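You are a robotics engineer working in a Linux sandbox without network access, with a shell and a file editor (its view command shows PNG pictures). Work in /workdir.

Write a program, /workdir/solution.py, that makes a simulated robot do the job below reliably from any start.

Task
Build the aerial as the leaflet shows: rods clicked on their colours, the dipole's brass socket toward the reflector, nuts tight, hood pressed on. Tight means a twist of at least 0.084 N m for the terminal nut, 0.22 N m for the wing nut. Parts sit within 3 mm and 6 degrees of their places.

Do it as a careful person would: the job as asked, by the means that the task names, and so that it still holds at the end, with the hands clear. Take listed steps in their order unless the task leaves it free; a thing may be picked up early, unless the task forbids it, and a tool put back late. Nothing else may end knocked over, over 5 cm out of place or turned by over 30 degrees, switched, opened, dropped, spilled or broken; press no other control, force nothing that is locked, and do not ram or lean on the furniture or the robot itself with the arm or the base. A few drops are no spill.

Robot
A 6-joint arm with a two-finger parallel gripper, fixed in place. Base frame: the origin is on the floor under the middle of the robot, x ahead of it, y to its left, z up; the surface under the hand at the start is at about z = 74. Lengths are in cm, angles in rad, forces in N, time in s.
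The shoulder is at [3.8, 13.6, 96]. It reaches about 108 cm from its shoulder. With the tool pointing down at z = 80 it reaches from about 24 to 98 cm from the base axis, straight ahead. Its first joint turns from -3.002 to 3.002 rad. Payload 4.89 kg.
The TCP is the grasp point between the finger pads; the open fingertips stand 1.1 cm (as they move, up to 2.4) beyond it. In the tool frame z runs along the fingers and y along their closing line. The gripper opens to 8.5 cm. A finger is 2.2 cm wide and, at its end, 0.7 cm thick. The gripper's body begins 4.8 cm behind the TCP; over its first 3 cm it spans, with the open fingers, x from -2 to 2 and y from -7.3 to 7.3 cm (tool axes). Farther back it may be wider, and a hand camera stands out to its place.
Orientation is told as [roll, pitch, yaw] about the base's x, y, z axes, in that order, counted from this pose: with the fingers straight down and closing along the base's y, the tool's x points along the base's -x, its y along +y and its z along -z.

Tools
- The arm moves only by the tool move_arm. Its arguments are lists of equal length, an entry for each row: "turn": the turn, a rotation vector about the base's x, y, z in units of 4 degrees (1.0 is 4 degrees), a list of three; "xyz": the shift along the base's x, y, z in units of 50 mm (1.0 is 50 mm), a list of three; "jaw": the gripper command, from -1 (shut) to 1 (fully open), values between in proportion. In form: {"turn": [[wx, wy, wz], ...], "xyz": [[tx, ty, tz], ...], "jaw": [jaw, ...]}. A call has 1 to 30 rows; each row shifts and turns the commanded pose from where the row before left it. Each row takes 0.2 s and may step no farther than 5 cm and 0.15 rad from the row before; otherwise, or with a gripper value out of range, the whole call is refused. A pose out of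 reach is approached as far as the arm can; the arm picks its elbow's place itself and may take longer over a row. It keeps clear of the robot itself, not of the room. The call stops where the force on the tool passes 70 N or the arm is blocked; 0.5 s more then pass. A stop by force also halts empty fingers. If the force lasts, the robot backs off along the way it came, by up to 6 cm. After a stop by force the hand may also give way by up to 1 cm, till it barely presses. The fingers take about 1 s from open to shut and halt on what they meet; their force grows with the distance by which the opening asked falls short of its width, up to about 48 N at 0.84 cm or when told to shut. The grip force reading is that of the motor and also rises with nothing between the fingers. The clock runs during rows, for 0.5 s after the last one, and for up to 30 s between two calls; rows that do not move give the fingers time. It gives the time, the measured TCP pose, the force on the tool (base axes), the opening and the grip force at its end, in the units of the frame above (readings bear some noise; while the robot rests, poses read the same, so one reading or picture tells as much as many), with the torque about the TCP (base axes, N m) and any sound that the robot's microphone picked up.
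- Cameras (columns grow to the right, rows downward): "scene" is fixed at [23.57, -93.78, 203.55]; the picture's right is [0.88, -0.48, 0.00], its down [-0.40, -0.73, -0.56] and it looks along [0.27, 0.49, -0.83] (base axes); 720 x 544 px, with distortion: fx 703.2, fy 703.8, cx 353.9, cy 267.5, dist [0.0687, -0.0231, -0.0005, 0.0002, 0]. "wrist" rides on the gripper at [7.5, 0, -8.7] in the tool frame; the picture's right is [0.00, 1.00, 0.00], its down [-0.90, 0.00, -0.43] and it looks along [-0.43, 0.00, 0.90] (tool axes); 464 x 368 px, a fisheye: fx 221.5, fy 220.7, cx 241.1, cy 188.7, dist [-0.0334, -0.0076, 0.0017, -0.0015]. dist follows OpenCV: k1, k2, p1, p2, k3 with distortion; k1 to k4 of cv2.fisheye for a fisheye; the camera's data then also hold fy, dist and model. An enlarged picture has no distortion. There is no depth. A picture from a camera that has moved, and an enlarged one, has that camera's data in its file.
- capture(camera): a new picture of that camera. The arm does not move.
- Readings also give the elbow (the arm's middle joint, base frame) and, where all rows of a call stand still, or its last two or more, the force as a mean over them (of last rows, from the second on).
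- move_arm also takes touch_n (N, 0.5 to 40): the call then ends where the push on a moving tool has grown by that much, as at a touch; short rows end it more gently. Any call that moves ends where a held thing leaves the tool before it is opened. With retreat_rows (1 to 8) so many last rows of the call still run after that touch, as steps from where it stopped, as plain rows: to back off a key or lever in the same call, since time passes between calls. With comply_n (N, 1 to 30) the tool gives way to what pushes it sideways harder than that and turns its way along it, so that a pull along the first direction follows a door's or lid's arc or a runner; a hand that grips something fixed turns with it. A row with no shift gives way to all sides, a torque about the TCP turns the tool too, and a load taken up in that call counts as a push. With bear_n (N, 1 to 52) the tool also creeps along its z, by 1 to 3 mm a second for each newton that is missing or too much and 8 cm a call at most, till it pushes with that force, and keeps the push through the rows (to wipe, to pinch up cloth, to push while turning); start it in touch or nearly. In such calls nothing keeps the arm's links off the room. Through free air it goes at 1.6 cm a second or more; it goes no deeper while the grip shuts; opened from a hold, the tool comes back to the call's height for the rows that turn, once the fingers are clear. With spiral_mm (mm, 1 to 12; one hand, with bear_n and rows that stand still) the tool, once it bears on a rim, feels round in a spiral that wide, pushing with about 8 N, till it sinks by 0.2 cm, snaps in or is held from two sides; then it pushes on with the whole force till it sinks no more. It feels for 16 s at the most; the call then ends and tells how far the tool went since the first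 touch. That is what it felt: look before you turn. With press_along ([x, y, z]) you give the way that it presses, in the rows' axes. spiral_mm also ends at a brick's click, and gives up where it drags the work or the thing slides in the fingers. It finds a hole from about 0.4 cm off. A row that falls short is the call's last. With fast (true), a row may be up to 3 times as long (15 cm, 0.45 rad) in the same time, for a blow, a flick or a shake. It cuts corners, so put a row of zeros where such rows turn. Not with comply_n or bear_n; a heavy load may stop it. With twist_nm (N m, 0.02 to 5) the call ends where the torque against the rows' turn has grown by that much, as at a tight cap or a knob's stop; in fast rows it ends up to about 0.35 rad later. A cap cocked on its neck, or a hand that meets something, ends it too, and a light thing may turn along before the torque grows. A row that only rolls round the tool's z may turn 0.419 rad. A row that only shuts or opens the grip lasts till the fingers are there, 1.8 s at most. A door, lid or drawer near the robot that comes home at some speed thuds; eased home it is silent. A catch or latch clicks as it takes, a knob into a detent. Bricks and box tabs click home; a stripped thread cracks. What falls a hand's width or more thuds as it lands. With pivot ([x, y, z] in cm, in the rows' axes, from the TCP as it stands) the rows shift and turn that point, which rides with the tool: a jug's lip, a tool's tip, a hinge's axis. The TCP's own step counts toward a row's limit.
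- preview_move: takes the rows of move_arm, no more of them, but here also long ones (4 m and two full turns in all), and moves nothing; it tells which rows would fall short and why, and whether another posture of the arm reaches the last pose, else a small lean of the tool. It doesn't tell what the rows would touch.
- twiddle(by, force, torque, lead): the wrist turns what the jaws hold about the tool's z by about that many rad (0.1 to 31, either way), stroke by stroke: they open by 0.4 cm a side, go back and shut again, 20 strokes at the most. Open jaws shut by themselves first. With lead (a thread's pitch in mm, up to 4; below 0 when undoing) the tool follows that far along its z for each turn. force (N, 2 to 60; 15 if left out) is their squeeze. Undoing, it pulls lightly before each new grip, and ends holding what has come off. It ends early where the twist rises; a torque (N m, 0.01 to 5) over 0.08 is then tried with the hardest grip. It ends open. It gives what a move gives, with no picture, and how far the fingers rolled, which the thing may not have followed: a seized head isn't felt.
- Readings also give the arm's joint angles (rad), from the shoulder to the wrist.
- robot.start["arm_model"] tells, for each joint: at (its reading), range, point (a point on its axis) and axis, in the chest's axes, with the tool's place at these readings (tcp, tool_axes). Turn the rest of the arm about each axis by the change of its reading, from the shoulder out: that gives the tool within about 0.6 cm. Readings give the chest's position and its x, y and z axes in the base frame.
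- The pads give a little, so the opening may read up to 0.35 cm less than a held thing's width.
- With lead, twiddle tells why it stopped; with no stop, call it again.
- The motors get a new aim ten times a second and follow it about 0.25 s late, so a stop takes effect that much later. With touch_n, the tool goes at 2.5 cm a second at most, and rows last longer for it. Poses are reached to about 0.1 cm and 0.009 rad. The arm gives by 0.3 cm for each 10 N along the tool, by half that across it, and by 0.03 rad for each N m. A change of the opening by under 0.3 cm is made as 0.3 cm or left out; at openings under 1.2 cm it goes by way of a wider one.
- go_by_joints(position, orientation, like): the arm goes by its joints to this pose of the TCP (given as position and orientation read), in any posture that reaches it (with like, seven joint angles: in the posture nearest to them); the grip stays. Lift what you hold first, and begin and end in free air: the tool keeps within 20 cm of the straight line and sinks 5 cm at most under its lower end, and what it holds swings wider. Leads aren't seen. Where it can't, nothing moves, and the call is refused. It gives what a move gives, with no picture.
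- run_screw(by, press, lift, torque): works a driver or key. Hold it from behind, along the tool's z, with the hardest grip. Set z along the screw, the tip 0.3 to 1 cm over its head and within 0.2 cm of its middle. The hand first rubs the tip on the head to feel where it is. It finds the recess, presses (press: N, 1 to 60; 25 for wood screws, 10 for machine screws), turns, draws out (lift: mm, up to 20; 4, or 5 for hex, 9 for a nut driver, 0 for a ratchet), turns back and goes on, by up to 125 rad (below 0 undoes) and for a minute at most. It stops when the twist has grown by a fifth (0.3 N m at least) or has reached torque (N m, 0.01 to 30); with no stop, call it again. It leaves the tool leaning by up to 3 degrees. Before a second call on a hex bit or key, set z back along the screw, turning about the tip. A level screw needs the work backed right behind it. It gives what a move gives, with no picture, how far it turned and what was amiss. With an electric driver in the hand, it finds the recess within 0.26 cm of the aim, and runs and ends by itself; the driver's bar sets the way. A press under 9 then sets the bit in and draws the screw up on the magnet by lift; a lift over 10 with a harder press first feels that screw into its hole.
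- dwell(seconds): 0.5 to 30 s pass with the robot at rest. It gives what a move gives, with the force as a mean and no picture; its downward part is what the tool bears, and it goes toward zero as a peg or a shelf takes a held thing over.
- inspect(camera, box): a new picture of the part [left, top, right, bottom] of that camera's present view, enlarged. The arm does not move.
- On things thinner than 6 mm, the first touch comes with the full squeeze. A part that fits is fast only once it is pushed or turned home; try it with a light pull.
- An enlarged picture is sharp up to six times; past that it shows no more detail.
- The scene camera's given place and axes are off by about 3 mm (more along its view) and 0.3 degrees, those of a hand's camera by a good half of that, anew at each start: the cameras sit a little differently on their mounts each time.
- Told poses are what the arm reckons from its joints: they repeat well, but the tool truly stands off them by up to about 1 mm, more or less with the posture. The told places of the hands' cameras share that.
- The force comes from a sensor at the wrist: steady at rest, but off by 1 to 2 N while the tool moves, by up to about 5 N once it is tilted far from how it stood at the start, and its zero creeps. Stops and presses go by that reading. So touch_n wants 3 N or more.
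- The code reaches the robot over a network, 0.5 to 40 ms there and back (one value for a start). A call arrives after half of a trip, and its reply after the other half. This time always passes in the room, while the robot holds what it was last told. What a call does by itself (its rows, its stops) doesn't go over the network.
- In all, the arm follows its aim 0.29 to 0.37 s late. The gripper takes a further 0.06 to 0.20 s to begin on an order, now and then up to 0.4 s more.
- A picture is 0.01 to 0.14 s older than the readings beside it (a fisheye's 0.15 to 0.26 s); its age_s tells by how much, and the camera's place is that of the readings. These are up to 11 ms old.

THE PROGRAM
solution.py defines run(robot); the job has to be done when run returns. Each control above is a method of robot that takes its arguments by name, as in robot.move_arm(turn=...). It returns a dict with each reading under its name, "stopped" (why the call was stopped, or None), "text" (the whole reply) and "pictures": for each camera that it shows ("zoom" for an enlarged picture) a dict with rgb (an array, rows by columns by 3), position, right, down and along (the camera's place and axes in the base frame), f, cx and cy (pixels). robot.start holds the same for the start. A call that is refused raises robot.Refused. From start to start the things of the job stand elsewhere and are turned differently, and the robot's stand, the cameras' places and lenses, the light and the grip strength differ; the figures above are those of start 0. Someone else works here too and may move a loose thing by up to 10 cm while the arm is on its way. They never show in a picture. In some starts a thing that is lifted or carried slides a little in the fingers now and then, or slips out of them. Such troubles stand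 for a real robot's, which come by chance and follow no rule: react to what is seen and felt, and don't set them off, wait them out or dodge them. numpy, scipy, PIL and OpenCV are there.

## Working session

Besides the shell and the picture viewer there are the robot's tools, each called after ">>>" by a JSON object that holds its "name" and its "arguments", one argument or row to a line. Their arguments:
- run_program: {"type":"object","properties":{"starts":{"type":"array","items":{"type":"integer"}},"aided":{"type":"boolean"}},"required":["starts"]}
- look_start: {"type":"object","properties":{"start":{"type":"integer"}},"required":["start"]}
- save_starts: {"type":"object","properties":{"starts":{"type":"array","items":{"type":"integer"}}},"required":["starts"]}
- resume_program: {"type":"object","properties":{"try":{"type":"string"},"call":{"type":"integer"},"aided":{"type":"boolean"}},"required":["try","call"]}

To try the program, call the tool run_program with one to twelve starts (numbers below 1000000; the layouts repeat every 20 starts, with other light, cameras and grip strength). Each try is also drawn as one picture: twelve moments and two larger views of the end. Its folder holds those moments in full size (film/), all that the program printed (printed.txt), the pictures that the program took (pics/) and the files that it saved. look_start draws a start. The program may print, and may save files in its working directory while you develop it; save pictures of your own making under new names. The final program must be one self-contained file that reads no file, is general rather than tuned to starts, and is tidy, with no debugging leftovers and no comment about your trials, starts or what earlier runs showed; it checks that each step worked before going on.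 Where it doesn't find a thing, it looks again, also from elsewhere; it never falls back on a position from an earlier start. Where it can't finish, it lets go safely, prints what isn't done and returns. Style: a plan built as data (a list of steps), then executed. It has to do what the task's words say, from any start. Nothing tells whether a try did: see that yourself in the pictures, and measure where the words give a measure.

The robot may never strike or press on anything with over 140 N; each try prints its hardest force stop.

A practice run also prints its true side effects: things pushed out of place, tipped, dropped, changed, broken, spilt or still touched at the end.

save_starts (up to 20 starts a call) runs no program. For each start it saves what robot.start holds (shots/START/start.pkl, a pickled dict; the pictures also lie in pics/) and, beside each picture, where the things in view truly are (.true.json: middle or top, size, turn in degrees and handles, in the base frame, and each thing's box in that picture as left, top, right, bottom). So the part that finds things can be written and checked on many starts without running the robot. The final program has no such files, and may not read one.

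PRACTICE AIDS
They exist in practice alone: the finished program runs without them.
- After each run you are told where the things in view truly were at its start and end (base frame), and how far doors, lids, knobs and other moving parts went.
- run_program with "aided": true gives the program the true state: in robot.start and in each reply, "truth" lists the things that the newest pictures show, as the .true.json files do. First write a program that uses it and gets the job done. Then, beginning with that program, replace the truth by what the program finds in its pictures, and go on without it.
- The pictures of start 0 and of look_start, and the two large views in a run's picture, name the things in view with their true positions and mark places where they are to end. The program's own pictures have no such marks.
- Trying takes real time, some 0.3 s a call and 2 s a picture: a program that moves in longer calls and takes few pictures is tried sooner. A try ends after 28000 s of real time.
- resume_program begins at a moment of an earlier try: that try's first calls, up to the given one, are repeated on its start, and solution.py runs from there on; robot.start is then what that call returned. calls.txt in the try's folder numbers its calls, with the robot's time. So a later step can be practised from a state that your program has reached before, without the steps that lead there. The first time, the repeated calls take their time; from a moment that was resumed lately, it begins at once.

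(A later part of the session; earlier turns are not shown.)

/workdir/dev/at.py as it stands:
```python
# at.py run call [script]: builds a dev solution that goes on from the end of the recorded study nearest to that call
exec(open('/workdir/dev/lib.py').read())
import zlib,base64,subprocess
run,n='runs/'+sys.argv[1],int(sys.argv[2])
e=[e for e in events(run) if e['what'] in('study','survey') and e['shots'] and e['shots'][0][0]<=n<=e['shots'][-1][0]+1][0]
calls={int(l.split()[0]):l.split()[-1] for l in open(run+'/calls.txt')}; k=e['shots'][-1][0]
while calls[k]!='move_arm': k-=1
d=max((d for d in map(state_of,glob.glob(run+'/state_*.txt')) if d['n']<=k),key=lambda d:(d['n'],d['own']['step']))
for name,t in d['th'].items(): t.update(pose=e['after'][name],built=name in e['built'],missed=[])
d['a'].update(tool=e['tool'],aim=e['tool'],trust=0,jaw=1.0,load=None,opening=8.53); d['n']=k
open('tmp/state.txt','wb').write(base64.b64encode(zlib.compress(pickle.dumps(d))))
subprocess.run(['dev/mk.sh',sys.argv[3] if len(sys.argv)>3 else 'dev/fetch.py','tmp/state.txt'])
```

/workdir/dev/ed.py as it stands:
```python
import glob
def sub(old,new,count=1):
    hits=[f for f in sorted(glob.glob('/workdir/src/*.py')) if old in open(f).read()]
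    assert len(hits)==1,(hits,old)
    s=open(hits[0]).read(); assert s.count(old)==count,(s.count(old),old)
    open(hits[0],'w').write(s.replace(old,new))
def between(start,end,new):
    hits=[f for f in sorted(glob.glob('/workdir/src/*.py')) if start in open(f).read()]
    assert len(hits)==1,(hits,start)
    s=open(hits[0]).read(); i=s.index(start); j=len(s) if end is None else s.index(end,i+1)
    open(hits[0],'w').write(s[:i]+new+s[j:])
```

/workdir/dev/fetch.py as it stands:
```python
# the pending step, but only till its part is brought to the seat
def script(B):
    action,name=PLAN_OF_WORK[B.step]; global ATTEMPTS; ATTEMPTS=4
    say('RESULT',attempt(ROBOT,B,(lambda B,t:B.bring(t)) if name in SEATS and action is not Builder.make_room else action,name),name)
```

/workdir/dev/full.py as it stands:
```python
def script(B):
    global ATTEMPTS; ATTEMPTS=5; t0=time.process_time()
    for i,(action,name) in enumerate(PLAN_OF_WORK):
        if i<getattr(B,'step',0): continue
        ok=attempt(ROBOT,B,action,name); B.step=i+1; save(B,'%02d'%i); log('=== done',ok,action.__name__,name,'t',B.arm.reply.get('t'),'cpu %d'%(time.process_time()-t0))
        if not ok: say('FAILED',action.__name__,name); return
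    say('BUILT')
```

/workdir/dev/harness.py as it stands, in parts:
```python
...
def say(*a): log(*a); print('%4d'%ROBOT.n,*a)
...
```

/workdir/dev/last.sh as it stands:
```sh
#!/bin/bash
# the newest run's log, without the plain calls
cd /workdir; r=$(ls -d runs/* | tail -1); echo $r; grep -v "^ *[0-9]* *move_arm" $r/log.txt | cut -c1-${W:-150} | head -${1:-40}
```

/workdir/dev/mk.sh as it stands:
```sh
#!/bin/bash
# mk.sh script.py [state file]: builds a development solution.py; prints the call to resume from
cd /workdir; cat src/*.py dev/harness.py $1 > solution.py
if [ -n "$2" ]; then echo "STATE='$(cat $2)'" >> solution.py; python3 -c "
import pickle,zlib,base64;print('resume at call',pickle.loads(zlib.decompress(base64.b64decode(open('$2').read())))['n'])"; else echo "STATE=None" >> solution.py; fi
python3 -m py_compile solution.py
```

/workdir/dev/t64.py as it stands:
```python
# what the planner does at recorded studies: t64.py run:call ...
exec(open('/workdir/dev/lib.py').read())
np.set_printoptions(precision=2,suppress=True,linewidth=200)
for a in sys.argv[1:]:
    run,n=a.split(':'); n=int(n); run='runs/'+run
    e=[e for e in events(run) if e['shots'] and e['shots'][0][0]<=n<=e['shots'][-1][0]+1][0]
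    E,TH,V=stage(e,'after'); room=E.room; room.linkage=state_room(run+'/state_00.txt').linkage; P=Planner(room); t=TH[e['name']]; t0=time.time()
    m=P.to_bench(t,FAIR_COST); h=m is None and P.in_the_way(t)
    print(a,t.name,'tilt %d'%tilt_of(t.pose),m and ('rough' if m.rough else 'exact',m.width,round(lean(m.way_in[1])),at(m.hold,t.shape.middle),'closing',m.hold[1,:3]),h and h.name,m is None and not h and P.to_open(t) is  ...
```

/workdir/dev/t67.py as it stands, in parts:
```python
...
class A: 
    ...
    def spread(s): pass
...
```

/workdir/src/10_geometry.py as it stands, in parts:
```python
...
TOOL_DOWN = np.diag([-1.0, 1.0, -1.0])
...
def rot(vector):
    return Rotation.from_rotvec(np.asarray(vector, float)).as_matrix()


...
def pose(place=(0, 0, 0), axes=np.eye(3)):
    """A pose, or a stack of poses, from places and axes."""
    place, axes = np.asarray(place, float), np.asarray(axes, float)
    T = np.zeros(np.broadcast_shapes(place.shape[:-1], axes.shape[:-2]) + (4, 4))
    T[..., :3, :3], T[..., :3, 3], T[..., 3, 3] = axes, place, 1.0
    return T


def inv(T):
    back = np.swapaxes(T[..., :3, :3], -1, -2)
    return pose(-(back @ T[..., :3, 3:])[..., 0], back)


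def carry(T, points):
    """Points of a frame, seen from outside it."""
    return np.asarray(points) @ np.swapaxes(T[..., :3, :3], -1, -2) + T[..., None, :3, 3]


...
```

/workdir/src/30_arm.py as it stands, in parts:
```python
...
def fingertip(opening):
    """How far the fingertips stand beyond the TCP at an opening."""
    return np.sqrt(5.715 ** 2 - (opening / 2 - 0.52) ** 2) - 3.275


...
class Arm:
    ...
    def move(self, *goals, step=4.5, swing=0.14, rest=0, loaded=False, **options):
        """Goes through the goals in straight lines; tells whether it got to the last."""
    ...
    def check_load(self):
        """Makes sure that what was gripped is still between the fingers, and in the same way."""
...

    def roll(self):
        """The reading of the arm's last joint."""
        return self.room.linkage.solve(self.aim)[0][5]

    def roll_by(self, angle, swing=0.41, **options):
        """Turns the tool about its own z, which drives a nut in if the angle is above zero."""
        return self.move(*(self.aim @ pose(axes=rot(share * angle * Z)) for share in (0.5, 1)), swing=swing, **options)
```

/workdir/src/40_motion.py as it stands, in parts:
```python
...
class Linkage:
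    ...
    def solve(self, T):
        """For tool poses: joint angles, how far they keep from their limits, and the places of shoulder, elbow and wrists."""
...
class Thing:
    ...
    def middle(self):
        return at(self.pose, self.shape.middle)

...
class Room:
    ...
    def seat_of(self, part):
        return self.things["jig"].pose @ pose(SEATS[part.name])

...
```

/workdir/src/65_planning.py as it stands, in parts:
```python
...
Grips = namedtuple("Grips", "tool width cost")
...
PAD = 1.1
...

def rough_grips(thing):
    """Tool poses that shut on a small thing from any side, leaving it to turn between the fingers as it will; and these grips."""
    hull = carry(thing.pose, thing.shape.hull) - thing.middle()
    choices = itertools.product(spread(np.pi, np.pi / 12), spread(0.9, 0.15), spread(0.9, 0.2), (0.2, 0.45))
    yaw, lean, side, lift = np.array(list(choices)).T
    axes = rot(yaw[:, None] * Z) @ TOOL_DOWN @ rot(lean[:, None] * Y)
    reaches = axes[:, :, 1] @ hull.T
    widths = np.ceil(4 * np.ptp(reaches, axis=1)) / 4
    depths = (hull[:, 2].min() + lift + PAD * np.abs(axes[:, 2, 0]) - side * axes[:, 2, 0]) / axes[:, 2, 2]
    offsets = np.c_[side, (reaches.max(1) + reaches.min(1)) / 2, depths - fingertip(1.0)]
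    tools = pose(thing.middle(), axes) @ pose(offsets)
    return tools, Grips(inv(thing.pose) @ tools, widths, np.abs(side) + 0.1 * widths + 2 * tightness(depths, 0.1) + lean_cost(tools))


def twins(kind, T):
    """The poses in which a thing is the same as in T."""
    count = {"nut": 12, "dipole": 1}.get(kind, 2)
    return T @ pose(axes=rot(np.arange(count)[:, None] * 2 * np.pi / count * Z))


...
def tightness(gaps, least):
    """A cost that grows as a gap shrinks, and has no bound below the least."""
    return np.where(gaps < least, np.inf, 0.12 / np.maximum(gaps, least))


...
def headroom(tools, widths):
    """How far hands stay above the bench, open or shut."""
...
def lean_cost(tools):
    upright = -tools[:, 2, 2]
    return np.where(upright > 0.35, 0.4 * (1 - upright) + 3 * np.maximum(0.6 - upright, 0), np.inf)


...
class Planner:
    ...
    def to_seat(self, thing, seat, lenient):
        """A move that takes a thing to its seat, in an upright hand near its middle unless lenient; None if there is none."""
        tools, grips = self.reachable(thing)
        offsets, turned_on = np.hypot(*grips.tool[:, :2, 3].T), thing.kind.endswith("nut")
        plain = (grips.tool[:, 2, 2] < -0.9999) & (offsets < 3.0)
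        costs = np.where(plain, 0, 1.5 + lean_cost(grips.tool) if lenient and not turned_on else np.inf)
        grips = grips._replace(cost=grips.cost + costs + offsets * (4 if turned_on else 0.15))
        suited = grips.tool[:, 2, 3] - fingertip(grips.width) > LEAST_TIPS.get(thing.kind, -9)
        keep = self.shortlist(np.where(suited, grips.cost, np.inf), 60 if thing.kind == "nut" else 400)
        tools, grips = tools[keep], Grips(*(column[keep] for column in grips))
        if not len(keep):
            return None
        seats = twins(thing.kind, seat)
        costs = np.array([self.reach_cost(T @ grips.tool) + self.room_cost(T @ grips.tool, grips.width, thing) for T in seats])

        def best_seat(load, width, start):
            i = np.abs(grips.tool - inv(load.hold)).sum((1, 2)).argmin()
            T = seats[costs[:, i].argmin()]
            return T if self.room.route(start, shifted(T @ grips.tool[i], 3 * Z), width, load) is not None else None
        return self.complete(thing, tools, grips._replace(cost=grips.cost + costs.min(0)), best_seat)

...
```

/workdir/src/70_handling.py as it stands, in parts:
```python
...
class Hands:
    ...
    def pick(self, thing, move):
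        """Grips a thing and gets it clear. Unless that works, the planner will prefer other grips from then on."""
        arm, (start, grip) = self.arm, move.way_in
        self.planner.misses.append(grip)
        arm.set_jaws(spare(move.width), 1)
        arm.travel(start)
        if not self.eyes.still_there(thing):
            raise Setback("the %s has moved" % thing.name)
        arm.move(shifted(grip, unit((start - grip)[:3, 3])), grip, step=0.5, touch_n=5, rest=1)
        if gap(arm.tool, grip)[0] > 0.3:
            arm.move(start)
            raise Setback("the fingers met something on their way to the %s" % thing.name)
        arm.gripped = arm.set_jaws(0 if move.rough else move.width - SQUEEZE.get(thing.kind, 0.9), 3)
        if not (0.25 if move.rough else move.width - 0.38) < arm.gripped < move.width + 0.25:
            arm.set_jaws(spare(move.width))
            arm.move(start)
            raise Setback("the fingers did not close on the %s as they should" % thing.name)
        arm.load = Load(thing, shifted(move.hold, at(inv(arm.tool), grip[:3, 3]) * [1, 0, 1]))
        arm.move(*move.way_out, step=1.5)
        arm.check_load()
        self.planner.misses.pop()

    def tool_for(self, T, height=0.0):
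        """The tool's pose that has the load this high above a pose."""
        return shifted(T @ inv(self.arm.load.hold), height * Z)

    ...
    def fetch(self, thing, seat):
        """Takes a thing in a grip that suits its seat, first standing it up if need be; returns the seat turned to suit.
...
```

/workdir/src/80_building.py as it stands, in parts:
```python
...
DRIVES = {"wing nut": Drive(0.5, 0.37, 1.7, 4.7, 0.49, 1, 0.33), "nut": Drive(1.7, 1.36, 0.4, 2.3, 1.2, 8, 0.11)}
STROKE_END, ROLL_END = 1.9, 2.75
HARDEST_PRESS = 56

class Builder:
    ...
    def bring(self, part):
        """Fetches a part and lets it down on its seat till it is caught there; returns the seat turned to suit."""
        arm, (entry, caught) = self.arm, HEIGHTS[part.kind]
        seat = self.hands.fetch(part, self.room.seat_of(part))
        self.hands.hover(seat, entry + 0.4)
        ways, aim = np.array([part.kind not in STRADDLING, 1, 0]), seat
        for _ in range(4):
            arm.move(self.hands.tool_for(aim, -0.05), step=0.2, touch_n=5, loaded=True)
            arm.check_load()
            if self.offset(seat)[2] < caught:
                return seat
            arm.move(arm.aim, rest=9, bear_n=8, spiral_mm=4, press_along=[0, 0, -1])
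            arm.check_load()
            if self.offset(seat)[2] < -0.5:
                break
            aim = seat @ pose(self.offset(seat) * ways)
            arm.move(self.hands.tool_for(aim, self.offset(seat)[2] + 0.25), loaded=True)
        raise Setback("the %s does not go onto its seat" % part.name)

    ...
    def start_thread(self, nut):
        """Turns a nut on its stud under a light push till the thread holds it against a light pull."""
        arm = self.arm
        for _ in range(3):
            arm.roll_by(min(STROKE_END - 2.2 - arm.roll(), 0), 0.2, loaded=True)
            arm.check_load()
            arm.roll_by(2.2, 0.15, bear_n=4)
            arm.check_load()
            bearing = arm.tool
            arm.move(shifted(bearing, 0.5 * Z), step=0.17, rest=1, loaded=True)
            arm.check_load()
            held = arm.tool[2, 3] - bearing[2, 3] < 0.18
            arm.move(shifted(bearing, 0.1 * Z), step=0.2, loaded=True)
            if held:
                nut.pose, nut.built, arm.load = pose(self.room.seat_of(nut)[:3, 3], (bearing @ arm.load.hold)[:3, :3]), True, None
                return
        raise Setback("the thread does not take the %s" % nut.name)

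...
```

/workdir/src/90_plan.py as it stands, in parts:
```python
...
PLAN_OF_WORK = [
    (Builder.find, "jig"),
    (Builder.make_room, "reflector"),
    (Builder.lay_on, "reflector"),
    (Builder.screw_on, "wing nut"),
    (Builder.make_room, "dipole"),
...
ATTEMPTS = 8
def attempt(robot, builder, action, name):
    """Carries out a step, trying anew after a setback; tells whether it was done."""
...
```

```bash
cd /workdir && cat > tmp/e1.py <<'EOF'
exec(open('/workdir/dev/ed.py').read())
between('def rough_grips(thing):','def twins(','''def rough_grips(thing):
    """Tool poses that shut on a small thing or an end of it from any side, leaving it to turn as it will; and these grips."""
    body = carry(thing.pose, thing.shape.outline) - thing.middle()
    choices = itertools.product(spread(np.pi, np.pi / 12), spread(1.25, 0.12), spread(thing.shape.radius, 0.25), (0.2, 0.45))
    yaw, lean, side, lift = np.array(list(choices)).T
    axes = rot(yaw[:, None] * Z) @ TOOL_DOWN @ rot(lean[:, None] * Y)
    depths = (body[:, 2].min() + lift + PAD * np.abs(axes[:, 2, 0]) - side * axes[:, 2, 0]) / axes[:, 2, 2]
    x, y, z = np.moveaxis(body @ axes, -1, 0)
    inside = np.minimum(PAD - np.abs(x - side[:, None]), np.minimum(depths[:, None] - z, z + 3 - depths[:, None]))
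    low, high = y.min(1, where=inside > -0.2, initial=9), y.max(1, where=inside > -0.2, initial=-9)
    widths = np.ceil(4 * (high - low)) / 4
    tools = pose(thing.middle(), axes) @ pose(np.c_[side, (high + low) / 2, depths - fingertip(1.0)])
    costs = 0.7 * np.abs(side) + 0.1 * widths + 0.4 * np.maximum(-depths, 0) + 4 * tightness(inside.max(1) - 0.3, 0.1) + lean_cost(tools)
    keep = np.isfinite(costs)
    keep[keep] = headroom(tools[keep], widths[keep]) > 0
    return tools[keep], Grips(inv(thing.pose) @ tools[keep], widths[keep], costs[keep])


''')
sub("if not (0.25 if move.rough else","if not (0.2 if move.rough else")
sub('''        plain = (grips.tool[:, 2, 2] < -0.9999) & (offsets < 3.0)''','''        plain = (grips.tool[:, 2, 2] < -0.9999) & (offsets < (0.25 if turned_on else 3.0))''')
EOF
cp -r src tmp/src_ctx11; python3 tmp/e1.py; timeout 100 python3 dev/t64.py 062_start1000:223; (timeout 520 python3 dev/t69.py "wing nut" 60 > tmp/a.txt 2>&1 &  timeout 520 python3 dev/t69.py "first nut" 60 > tmp/b.txt 2>&1; wait); grep -v "rough at" tmp/a.txt;  grep -v "rough at" tmp/b.txt
```

```text
062_start1000:223 wing nut tilt 0 ('rough', np.float64(1.0), 55, array([ 0.  , -0.58,  3.32]), 'closing', array([ 0.46, -0.89,  0.  ])) False False 7.4s
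22 NONE at [-7.27 -3.1 ] tilt 90 x [-0.2   0.94  0.29] z [0.98 0.21 0.  ] 6s
27 NONE at [-8.56 -1.62] tilt 90 x [0.36 0.89 0.29] z [-0.93  0.37  0.  ] 3s
29 NONE at [-7.88  4.38] tilt 119 x [-1.   -0.05 -0.  ] z [ 0.04 -0.86 -0.5 ] 19s
49 NONE at [-6.66 -3.3 ] tilt 119 x [-1.   -0.04  0.  ] z [ 0.03 -0.86 -0.5 ] 5s
51 NONE at [-7.84  2.93] tilt 180 x [-0.05  1.    0.  ] z [ 0.  0. -1.] 4s
57 NONE at [-6.99 -5.12] tilt 90 x [-0.73  0.63  0.29] z [-0.65 -0.76 -0.  ] 4s
wing nut {'rough': 28, 'NONE': 6, 'exact': 26}
6 NONE at [-5.2   5.77] tilt 89 x [ 0. -0.  1.] z [-0.8  -0.59 -0.  ] 6s
7 NONE at [-7.07 -1.33] tilt 180 x [ 0.64 -0.76 -0.  ] z [-0.  0. -1.] 8s
8 NONE at [3.79 0.3 ] tilt 89 x [-0.   -0.01  1.  ] z [-0.22  0.98  0.01] 10s
9 NONE at [-0.91  5.21] tilt 89 x [ 0.  0. -1.] z [1.   0.06 0.  ] 6s
11 NONE at [1.85 4.68] tilt 89 x [-0. -0.  1.] z [ 0.68 -0.73 -0.  ] 7s
28 NONE at [-0.53  0.15] tilt 89 x [ 0.  0. -1.] z [-0.98 -0.18 -0.  ] 9s
35 NONE at [-0.76 -1.62] tilt 180 x [-0.63 -0.78 -0.  ] z [ 0.  0. -1.] 9s
36 NONE at [-2.02 -2.71] tilt 179 x [0.23 0.97 0.  ] z [-0.  0. -1.] 10s
37 NONE at [-0.74 -0.84] tilt 180 x [0.92 0.39 0.  ] z [-0.  0. -1.] 11s
38 NONE at [-2.08 -2.29] tilt 89 x [ 0.    0.01 -1.  ] z [0.09 1.   0.01] 9s
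41 NONE at [-1.07  2.98] tilt 89 x [-0. -0.  1.] z [ 0.97 -0.23  0.  ] 10s
44 NONE at [3.64 0.94] tilt 89 x [-0.   -0.01  1.  ] z [-0.14  0.99  0.01] 8s
45 NONE at [-3.32 -4.93] tilt 180 x [-0.64  0.77  0.  ] z [ 0.  0. -1.] 8s
49 NONE at [-3.3  -4.95] tilt 180 x [-0.99  0.11  0.  ] z [-0.  0. -1.] 8s
52 NONE at [-6.07  4.43] tilt 180 x [0.27 0.96 0.  ] z [ 0.  0. -1.] 8s
54 NONE at [-7.03  0.95] tilt 89 x [ 0. -0.  1.] z [ 0.06 -1.   -0.  ] 7s
57 NONE at [-2.67  5.93] tilt 180 x [-0.81 -0.59 -0.  ] z [ 0.  0. -1.] 6s
59 NONE at [-6.45  3.47] tilt 89 x [ 0.  0. -1.] z [-0.16 -0.99 -0.  ] 8s
first nut {'exact': 33, 'rough': 9, 'NONE': 18}
```

```bash
cd /workdir && cat > tmp/e1.py <<'EOF'
exec(open('/workdir/dev/ed.py').read())
sub('''        seat = self.hands.fetch(part, self.room.seat_of(part))
''','''        seat = self.hands.fetch(part, self.room.seat_of(part))
        if part.kind in DRIVES:
            seat = seat @ pose(axes=rot(max(arm.roll(self.hands.tool_for(seat)) - THREAD_START + 0.05, 0) * Z))
''')
sub('''            arm.roll_by(min(STROKE_END - 2.2 - arm.roll(), 0), 0.2, loaded=True)
            arm.check_load()
            arm.roll_by(2.2, 0.15, bear_n=4)''','''            arm.roll_by(min(THREAD_START - arm.roll(), 0), 0.2, loaded=True)
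            arm.check_load()
            arm.roll_by(STROKE_END - THREAD_START, 0.15, bear_n=4)''')
sub('''STROKE_END, ROLL_END = 1.9, 2.75
''','''
# Readings of the last joint: the highest from which a nut's first turn fits in, where strokes end, and where a binding one may.
THREAD_START, STROKE_END, ROLL_END = -0.3, 1.9, 2.75
''')
sub('''    def roll(self):
        """The reading of the arm's last joint."""
        return self.room.linkage.solve(self.aim)[0][5]''','''    def roll(self, tool=None):
        """The reading of the arm's last joint, as it is or at a tool pose."""
        return self.room.linkage.solve(self.aim if tool is None else tool)[0][5]''')
EOF
python3 tmp/e1.py; cat > dev/step.py <<'EOF'
# the pending step in full
def script(B):
    action,name=PLAN_OF_WORK[B.step]; global ATTEMPTS; ATTEMPTS=5
    say('RESULT',attempt(ROBOT,B,action,name),name)
EOF
timeout 100 python3 dev/at.py 062_start1000 223 dev/step.py
```

```text
resume at call 221
```

>>> {"name": "resume_program", "arguments": {
  "try": "062_start1000",
  "call": 221
}}

```text
start 1000: the program ran to its end; ended at 549 s after 135 calls; force stops 0; side effects: none; picture: runs/063_start1000/film.png
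truly, at the start (base frame, cm): reflector bar middle [51.2, -50.8, 75.0], turned -173.0 degrees; balun board middle [73.3, -10.9, 74.6], turned -63.0 degrees; wing nut middle [55.7, -36.3, 74.7], turned 161.0 degrees; folded dipole middle [53.4, -20.0, 76.1], turned -129.0 degrees; terminal nut middle [80.7, -59.1, 74.6], turned -151.0 degrees; terminal nut middle [70.7, -28.9, 74.6], turned -158.0 degrees; weather hood middle [66.8, -51.0, 76.1], turned 162.0 degrees; director rod middle [73.0, 49.0, 75.0], turned 93.0 degrees; director rod middle [77.2, 43.6, 75.0], turned 49.0 degrees; director rod middle [73.6, 6.1, 75.0], turned 92.0 degrees; director rod middle [62.2, 30.6, 75.0], turned 163.0 degrees; director rod middle [53.7, 5.4, 75.0], turned 56.0 degrees
truly, at the end (base frame, cm): reflector bar middle [66.3, 12.7, 79.8], turned -90.0 degrees; balun board middle [73.3, -10.9, 74.6], turned -63.0 degrees; wing nut middle [66.3, 12.8, 81.7], turned -82.0 degrees; folded dipole middle [53.4, -20.0, 76.1], turned -129.0 degrees; terminal nut middle [80.7, -59.1, 74.6], turned -151.0 degrees; terminal nut middle [70.7, -28.9, 74.6], turned -158.0 degrees; weather hood middle [66.8, -51.0, 76.1], turned 162.0 degrees; director rod middle [73.0, 49.0, 75.0], turned 93.0 degrees; director rod middle [77.2, 43.6, 75.0], turned 49.0 degrees; director rod middle [54.9, 24.9, 75.0], turned -105.0 degrees; director rod middle [62.2, 30.6, 75.0], turned 163.0 degrees; director rod middle [51.9, 46.0, 75.5], turned 166.0 degrees; long batten middle [71.2, 31.8, 75.2], turned -82.0 degrees; leaflet middle [96.2, -9.2, 87.3], turned -80.0 degrees
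 239 SETBACK the wing nut slipped out of the fingers op [0.32, 0.32, 0.0, 0.0]
screw_on, wing nut: the wing nut slipped out of the fingers
 356 RESULT True wing nut
```

```bash
cd /workdir && dev/last.sh 60; timeout 100 python3 dev/at.py 062_start1005 174 dev/step.py
```

```text
runs/063_start1000
 230 study wing nut True [64.7 7.5 75.4] tilt 0 lift 0.59 
 230 pick wing nut w1.00 lean 54/54 hold [-0.00 -0.59 3.32] out [-1.5 -0.4 2.6] to [64.7 7.5 74.6] tilt 0
 236   gripped 0.41
 239 SETBACK the wing nut slipped out of the fingers op [0.32, 0.32, 0.0, 0.0]
 266 identify missing []
 275 study wing nut True [47.3 1.3 74.8] tilt 0 lift 0.00 
 275 pick wing nut w3.70 lean 0/0 hold [0.00 0.00 2.10] out [-0.0 0.0 3.0] to [66.2 12.8 80.8] tilt 0
 281   gripped 3.68
 283   in_hand wing nut near [-0.01 -0.01 0.00][0.0 -0.0 -0.0] 0.53 far [-0.06 -0.01 0.08][0.0 -0.1 -0.0] 0.58 
 286   brought wing nut [-0.02 0.07 0.63]
 297   stroke wing nut [-0.12 -0.12 -0.02] [0.7 0.5 0.3] 0 [0.00 0.00 0.00]
 302   stroke wing nut [-0.01 0.01 0.03] [0.4 -0.2 0.3] 0 [0.00 0.00 0.00]
 307   stroke wing nut [0.01 0.00 -0.01] [0.6 -0.4 0.2] 0 [0.00 0.00 0.00]
 312   stroke wing nut [-0.01 -0.02 -0.01] [0.0 -0.4 1.0] 0 [0.00 0.00 0.00]
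 317   stroke wing nut [-0.02 -0.05 -0.02] [0.8 -0.5 0.4] 0 [0.00 0.00 0.00]
 322   stroke wing nut [0.04 0.00 0.01] [0.8 -0.2 0.4] 0 [0.00 0.00 0.00]
 327   stroke wing nut [0.02 0.00 -0.00] [0.0 -0.5 1.0] 0 [0.00 0.00 0.00]
 332   stroke wing nut [-0.03 -0.02 0.01] [0.8 -0.8 0.6] 0 [0.00 0.00 0.00]
 337   stroke wing nut [-0.04 0.03 0.02] [0.1 -0.4 0.6] 0 [0.00 0.00 0.00]
 342   stroke wing nut [-0.02 0.01 -0.01] [1.1 -0.5 0.1] 0 [0.00 0.00 0.00]
 347   stroke wing nut [-0.02 0.01 0.02] [0.2 -0.1 -0.1] 0 [0.00 0.00 0.00]
 355   stroke wing nut [-0.01 -0.03 -0.00] [0.3 -0.5 1.0] 3 [0.00 0.00 0.00 0.38 0.41 0.53]
 356 RESULT True wing nut
resume at call 172
```

>>> {"name": "resume_program", "arguments": {
  "try": "062_start1005",
  "call": 172
}}

```text
start 1005: the program ran to its end; ended at 393 s after 92 calls; force stops 0; side effects: none; picture: runs/064_start1005/film.png
truly, at the start (base frame, cm): reflector bar middle [69.0, 24.5, 75.6], turned -67.0 degrees; balun board middle [59.0, 6.6, 74.6], turned 42.0 degrees; wing nut middle [72.7, 0.1, 74.7], turned -92.0 degrees; folded dipole middle [81.5, -12.7, 76.3], turned 96.0 degrees; terminal nut middle [61.0, -9.5, 74.6], turned 165.0 degrees; terminal nut middle [55.6, -2.6, 74.6], turned -134.0 degrees; weather hood middle [77.2, -32.5, 75.4], turned 118.0 degrees; director rod middle [59.9, 35.7, 75.0], turned -113.0 degrees; director rod middle [53.3, 51.1, 75.0], turned -21.0 degrees; director rod middle [86.4, 19.8, 75.0], turned 173.0 degrees; director rod middle [78.9, 53.8, 75.0], turned -62.0 degrees; director rod middle [68.6, 67.8, 75.0], turned 88.0 degrees; long batten middle [60.7, 49.1, 75.2], turned -89.0 degrees
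truly, at the end (base frame, cm): reflector bar middle [71.3, 37.7, 79.8], turned -90.0 degrees; balun board middle [59.0, 6.6, 74.6], turned 42.0 degrees; wing nut middle [71.3, 37.8, 81.7], turned -74.0 degrees; folded dipole middle [81.5, -12.7, 76.3], turned 96.0 degrees; terminal nut middle [61.0, -9.5, 74.6], turned 165.0 degrees; terminal nut middle [55.6, -2.6, 74.6], turned -134.0 degrees; weather hood middle [77.2, -32.5, 75.4], turned 118.0 degrees; director rod middle [61.0, -33.4, 75.5], turned 75.0 degrees; director rod middle [53.3, 51.1, 75.0], turned -21.0 degrees; director rod middle [86.4, 19.8, 75.0], turned 173.0 degrees; director rod middle [78.9, 53.8, 75.0], turned -62.0 degrees; director rod middle [68.6, 67.8, 75.0], turned 88.0 degrees; long batten middle [60.7, 49.1, 75.2], turned -89.0 degrees; leaflet middle [103.3, 24.1, 87.3], turned -87.0 degrees
 264 RESULT True wing nut
```

```bash
cd /workdir && dev/last.sh 30; dev/mk.sh dev/full.py
```

```text
runs/064_start1005
 181 study wing nut True [55.3 17.0 74.8] tilt 0 lift 0.00 
 181 pick wing nut w3.70 lean 0/0 hold [0.00 0.00 2.10] out [-0.0 0.0 3.0] to [71.3 37.9 80.8] tilt 0
 187   gripped 3.67
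 189   in_hand wing nut near [-0.02 0.10 0.00][-0.0 -0.0 0.0] 0.60 far [-0.08 0.10 0.09][-0.0 -0.0 0.0] 0.67 
 192   brought wing nut [-0.05 0.02 0.58]
 203   stroke wing nut [0.02 0.02 -0.04] [0.6 -0.2 0.7] 0 [0.00 0.00 0.00]
 208   stroke wing nut [0.03 0.01 -0.05] [-0.4 -0.2 1.3] 0 [0.00 0.00 0.00]
 213   stroke wing nut [0.03 0.01 -0.04] [-0.1 -0.2 0.1] 0 [0.00 0.00 0.00]
 218   stroke wing nut [0.03 0.00 -0.04] [0.5 0.0 0.8] 0 [0.00 0.00 0.00]
 223   stroke wing nut [0.04 -0.03 -0.03] [0.2 0.6 0.2] 0 [0.00 0.00 0.00]
 228   stroke wing nut [0.01 0.04 -0.01] [0.5 -0.3 0.7] 0 [0.00 0.00 0.00]
 233   stroke wing nut [0.01 -0.01 -0.02] [0.2 -0.8 0.8] 0 [0.00 0.00 0.00]
 238   stroke wing nut [0.00 0.00 0.01] [0.5 -0.3 0.8] 0 [0.00 0.00 0.00]
 243   stroke wing nut [0.01 0.00 -0.03] [1.3 -0.4 0.9] 0 [0.00 0.00 0.00]
 248   stroke wing nut [0.01 0.01 0.02] [0.2 1.4 0.3] 0 [0.00 0.00 0.00]
 253   stroke wing nut [0.01 0.00 0.01] [0.9 0.5 0.2] 0 [0.00 0.00 0.00]
 263   stroke wing nut [0.00 0.03 -0.00] [0.2 0.2 0.9] 5 [0.00 0.00 0.05 0.33 0.50 0.65]
 264 RESULT True wing nut
```

>>> {"name": "run_program", "arguments": {
  "starts": [1006,1007,1008,1009,1010,1011]
}}

```text
start 1006: the program ran to its end; ended at 1240 s after 789 calls; force stops 0; side effects: none; picture: runs/065_start1006/film.png
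truly, at the start (base frame, cm): reflector bar middle [59.6, -38.6, 75.9], turned 71.0 degrees; balun board middle [46.4, -60.9, 74.6], turned -74.0 degrees; wing nut middle [48.0, -47.3, 74.7], turned 178.0 degrees; folded dipole middle [45.7, -19.2, 76.1], turned 152.0 degrees; terminal nut middle [70.0, -55.1, 75.4], turned -37.0 degrees; terminal nut middle [39.8, -40.5, 74.6], turned 95.0 degrees; weather hood middle [72.4, -64.8, 75.4], turned 9.0 degrees; director rod middle [49.0, 2.6, 75.0], turned -53.0 degrees; director rod middle [48.8, 37.1, 75.0], turned 60.0 degrees; director rod middle [67.4, 12.5, 75.0], turned 124.0 degrees; director rod middle [72.3, 2.5, 75.0], turned 125.0 degrees; director rod middle [58.0, 28.1, 76.7], turned -85.0 degrees; long batten middle [58.4, 23.6, 75.2], turned -85.0 degrees; leaflet middle [91.7, -13.9, 87.3], turned -93.0 degrees
truly, at the end (base frame, cm): reflector bar middle [61.3, 7.7, 79.8], turned 90.0 degrees; wing nut middle [61.3, 7.8, 81.7], turned -118.0 degrees; folded dipole middle [61.3, 0.5, 81.0], turned -91.0 degrees; weather hood middle [61.3, 0.0, 83.1], turned 90.0 degrees; director rod middle [61.3, -6.5, 80.3], turned -90.0 degrees; director rod middle [61.3, -12.0, 80.3], turned 89.0 degrees; director rod middle [61.3, -17.5, 80.3], turned -90.0 degrees; director rod middle [61.3, -23.0, 80.3], turned -90.0 degrees; director rod middle [61.3, -28.5, 80.3], turned -90.0 degrees; short batten middle [62.1, -39.6, 75.2], turned -114.0 degrees; narrow board middle [61.5, -52.8, 74.4], turned -90.0 degrees; leaflet middle [91.7, -13.9, 87.3], turned -93.0 degrees
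 789 BUILT

start 1007: the program ran to its end; ended at 1385 s after 899 calls; force stops 0; side effects: none; picture: runs/065_start1007/film.png
truly, at the start (base frame, cm): reflector bar middle [60.5, 21.7, 75.6], turned -172.0 degrees; balun board middle [77.8, -11.6, 75.2], turned -142.0 degrees; wing nut middle [94.1, -4.6, 74.7], turned -43.0 degrees; folded dipole middle [94.9, 14.7, 76.1], turned -173.0 degrees; terminal nut middle [92.1, -8.0, 74.6], turned -138.0 degrees; terminal nut middle [62.1, -3.4, 74.6], turned 158.0 degrees; weather hood middle [69.3, -7.0, 75.4], turned -102.0 degrees; director rod middle [46.1, 28.4, 75.0], turned -73.0 degrees; director rod middle [16.8, 62.6, 75.0], turned 161.0 degrees; director rod middle [54.9, 44.8, 75.0], turned -12.0 degrees; director rod middle [43.1, 62.0, 75.0], turned 126.0 degrees; director rod middle [37.3, 36.2, 75.0], turned -25.0 degrees; short batten middle [76.2, 5.5, 75.2], turned -45.0 degrees
truly, at the end (base frame, cm): reflector bar middle [44.8, 41.9, 79.8], turned 134.0 degrees; wing nut middle [44.9, 41.8, 81.7], turned -60.0 degrees; folded dipole middle [50.1, 36.6, 81.0], turned -46.0 degrees; weather hood middle [50.4, 36.3, 83.1], turned -46.0 degrees; director rod middle [55.0, 31.7, 80.3], turned 135.0 degrees; director rod middle [58.9, 27.8, 80.3], turned -45.0 degrees; director rod middle [62.8, 23.9, 80.3], turned -45.0 degrees; director rod middle [66.7, 20.0, 80.3], turned -46.0 degrees; director rod middle [70.6, 16.1, 80.3], turned 135.0 degrees; short batten middle [76.2, 5.5, 75.2], turned -45.0 degrees; narrow board middle [87.7, -1.6, 74.4], turned -44.0 degrees; leaflet middle [77.0, 50.6, 87.3], turned -46.0 degrees
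 161 SETBACK the reflector slipped out of the fingers op [1.79, 1.73, 0.99, 0.99]
lay_on, reflector: the reflector slipped out of the fingers
 844 SETBACK the blue rod slipped out of the fingers op [2.0, 2.0, 1.09, 1.09]
click_on, blue rod: the blue rod slipped out of the fingers
 899 BUILT

start 1008: the program ran to its end; ended at 1314 s after 845 calls; force stops 0; side effects: none; picture: runs/065_start1008/film.png
truly, at the start (base frame, cm): reflector bar middle [69.6, -50.8, 75.0], turned 57.0 degrees; balun board middle [54.3, -62.5, 75.1], turned 130.0 degrees; wing nut middle [61.0, -62.0, 74.7], turned 50.0 degrees; folded dipole middle [45.1, -18.7, 76.1], turned 145.0 degrees; terminal nut middle [35.9, -43.4, 74.6], turned -121.0 degrees; terminal nut middle [37.5, -48.7, 74.6], turned 175.0 degrees; weather hood middle [37.2, -65.7, 75.4], turned -15.0 degrees; director rod middle [68.6, -4.2, 75.0], turned 21.0 degrees; director rod middle [50.3, 35.0, 75.0], turned 121.0 degrees; director rod middle [58.5, 20.9, 75.0], turned 48.0 degrees; director rod middle [47.0, 2.2, 75.0], turned 91.0 degrees; director rod middle [42.4, 21.7, 75.0], turned -131.0 degrees; short batten middle [52.8, -45.0, 75.2], turned -90.0 degrees
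truly, at the end (base frame, cm): reflector bar middle [56.3, 2.9, 79.8], turned 90.0 degrees; wing nut middle [56.3, 2.8, 81.7], turned 78.0 degrees; folded dipole middle [56.3, -4.5, 81.0], turned -90.0 degrees; weather hood middle [56.3, -5.0, 83.1], turned 90.0 degrees; director rod middle [56.3, -11.5, 80.3], turned 90.0 degrees; director rod middle [56.3, -17.0, 80.3], turned -90.0 degrees; director rod middle [56.3, -22.5, 80.3], turned 90.0 degrees; director rod middle [56.3, -28.0, 80.3], turned -90.0 degrees; director rod middle [56.3, -33.5, 80.3], turned 90.0 degrees; short batten middle [52.8, -45.0, 75.2], turned -90.0 degrees; narrow board middle [56.3, -57.9, 74.4], turned -83.0 degrees; leaflet middle [88.1, -11.3, 87.3], turned -90.0 degrees
 181 SETBACK the fingers did not close on the wing nut as they should op [2.64, 0.8, 2.68, 2.68]
screw_on, wing nut: the fingers did not close on the wing nut as they should
 845 BUILT

start 1009: the program ran to its end; ended at 1538 s after 982 calls; force stops 0; side effects: none; picture: runs/065_start1009/film.png
truly, at the start (base frame, cm): reflector bar middle [72.1, -20.4, 75.0], turned 118.0 degrees; balun board middle [75.0, -32.6, 74.6], turned 165.0 degrees; wing nut middle [54.9, -32.7, 74.7], turned -27.0 degrees; folded dipole middle [56.7, -45.4, 76.4], turned 120.0 degrees; terminal nut middle [81.7, -37.5, 74.6], turned 139.0 degrees; terminal nut middle [68.7, -58.3, 74.6], turned -47.0 degrees; weather hood middle [73.9, -60.2, 75.4], turned 180.0 degrees; director rod middle [63.5, 11.0, 75.0], turned -84.0 degrees; director rod middle [63.2, 37.1, 75.0], turned -55.0 degrees; director rod middle [77.2, 25.3, 75.0], turned -18.0 degrees; director rod middle [71.8, -2.3, 75.0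], turned 65.0 degrees; director rod middle [61.8, 27.3, 75.0], turned 162.0 degrees; long batten middle [70.6, 26.4, 75.2], turned -90.0 degrees
truly, at the end (base frame, cm): reflector bar middle [66.3, 7.8, 79.8], turned 90.0 degrees; wing nut middle [66.3, 7.8, 81.7], turned 87.0 degrees; folded dipole middle [66.3, 0.5, 81.0], turned -91.0 degrees; weather hood middle [66.3, 0.0, 83.1], turned -91.0 degrees; director rod middle [66.3, -6.5, 80.3], turned 90.0 degrees; director rod middle [66.3, -12.0, 80.3], turned -90.0 degrees; director rod middle [66.3, -17.5, 80.3], turned 90.0 degrees; director rod middle [66.3, -23.0, 80.3], turned -90.0 degrees; director rod middle [66.3, -28.5, 80.3], turned -90.0 degrees; short batten middle [64.8, -40.9, 75.2], turned -93.0 degrees; narrow board middle [63.3, -51.9, 74.4], turned -90.0 degrees; leaflet middle [97.2, -5.9, 87.3], turned -83.0 degrees
 470 SETBACK the second nut slipped out of the fingers op [1.2, 1.2, 0.32, 0.32]
screw_on, second nut: the second nut slipped out of the fingers
 609 SETBACK the hood slipped out of the fingers op [4.19, 4.19, 3.76, 3.76]
click_on, hood: the hood slipped out of the fingers
 982 BUILT

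start 1010: the program ran to its end; ended at 1376 s after 954 calls; force stops 0; side effects: none; picture: runs/065_start1010/film.png
truly, at the start (base frame, cm): reflector bar middle [70.2, -53.8, 75.0], turned 177.0 degrees; balun board middle [64.3, -26.0, 74.6], turned 159.0 degrees; wing nut middle [35.7, -24.4, 74.7], turned -30.0 degrees; folded dipole middle [47.0, -45.4, 76.8], turned -91.0 degrees; terminal nut middle [46.1, -27.4, 74.6], turned -110.0 degrees; terminal nut middle [48.9, -22.5, 74.6], turned -17.0 degrees; weather hood middle [68.8, -13.8, 75.4], turned 132.0 degrees; director rod middle [46.3, 5.0, 75.0], turned 0.0 degrees; director rod middle [68.7, 22.0, 75.0], turned 146.0 degrees; director rod middle [64.6, 1.0, 75.0], turned 149.0 degrees; director rod middle [58.8, 38.5, 75.0], turned -82.0 degrees; director rod middle [37.4, 0.8, 75.0], turned 170.0 degrees; leaflet middle [89.6, -6.2, 87.3], turned -90.0 degrees; long batten middle [61.6, 21.8, 75.2], turned -105.0 degrees
truly, at the end (base frame, cm): reflector bar middle [56.3, 7.8, 79.8], turned -90.0 degrees; wing nut middle [56.3, 7.8, 81.7], turned -73.0 degrees; folded dipole middle [56.3, 0.5, 81.0], turned -90.0 degrees; weather hood middle [56.3, 0.0, 83.1], turned 90.0 degrees; director rod middle [56.3, -6.5, 80.3], turned 90.0 degrees; director rod middle [56.3, -12.0, 80.3], turned -90.0 degrees; director rod middle [56.3, -17.5, 80.3], turned -90.0 degrees; director rod middle [56.3, -23.0, 80.3], turned 90.0 degrees; director rod middle [56.3, -28.5, 80.3], turned 90.0 degrees; short batten middle [50.9, -39.1, 75.2], turned -89.0 degrees; narrow board middle [53.3, -51.8, 74.4], turned -90.0 degrees; leaflet middle [89.6, -6.2, 87.3], turned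 -90.0 degrees
 386 SETBACK the first nut slipped out of the fingers op [2.28, 1.2, 0.36, 0.36]
screw_on, first nut: the first nut slipped out of the fingers
 854 SETBACK the blue rod slipped out of the fingers op [3.55, 2.57, 1.63, 1.63]
click_on, blue rod: the blue rod slipped out of the fingers
 954 BUILT

start 1011: the program ran to its end; ended at 1229 s after 835 calls; force stops 0; side effects: none; picture: runs/065_start1011/film.png
truly, at the start (base frame, cm): 
truly, at the end (base frame, cm): reflector bar middle [56.3, 7.9, 79.8], turned -90.0 degrees; wing nut middle [56.3, 7.8, 81.7], turned 75.0 degrees; folded dipole middle [56.3, 0.5, 81.0], turned -90.0 degrees; weather hood middle [56.3, 0.0, 83.1], turned 90.0 degrees; director rod middle [56.3, -6.5, 80.3], turned 90.0 degrees; director rod middle [56.3, -12.0, 80.3], turned -91.0 degrees; director rod middle [56.3, -17.5, 80.3], turned -90.0 degrees; director rod middle [56.3, -23.0, 80.3], turned 90.0 degrees; director rod middle [56.3, -28.5, 80.3], turned 90.0 degrees; short batten middle [59.2, -36.0, 75.2], turned -72.0 degrees; narrow board middle [57.8, -48.9, 74.4], turned -87.0 degrees; leaflet middle [89.7, -6.2, 87.3], turned -91.0 degrees
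 835 BUILT
```

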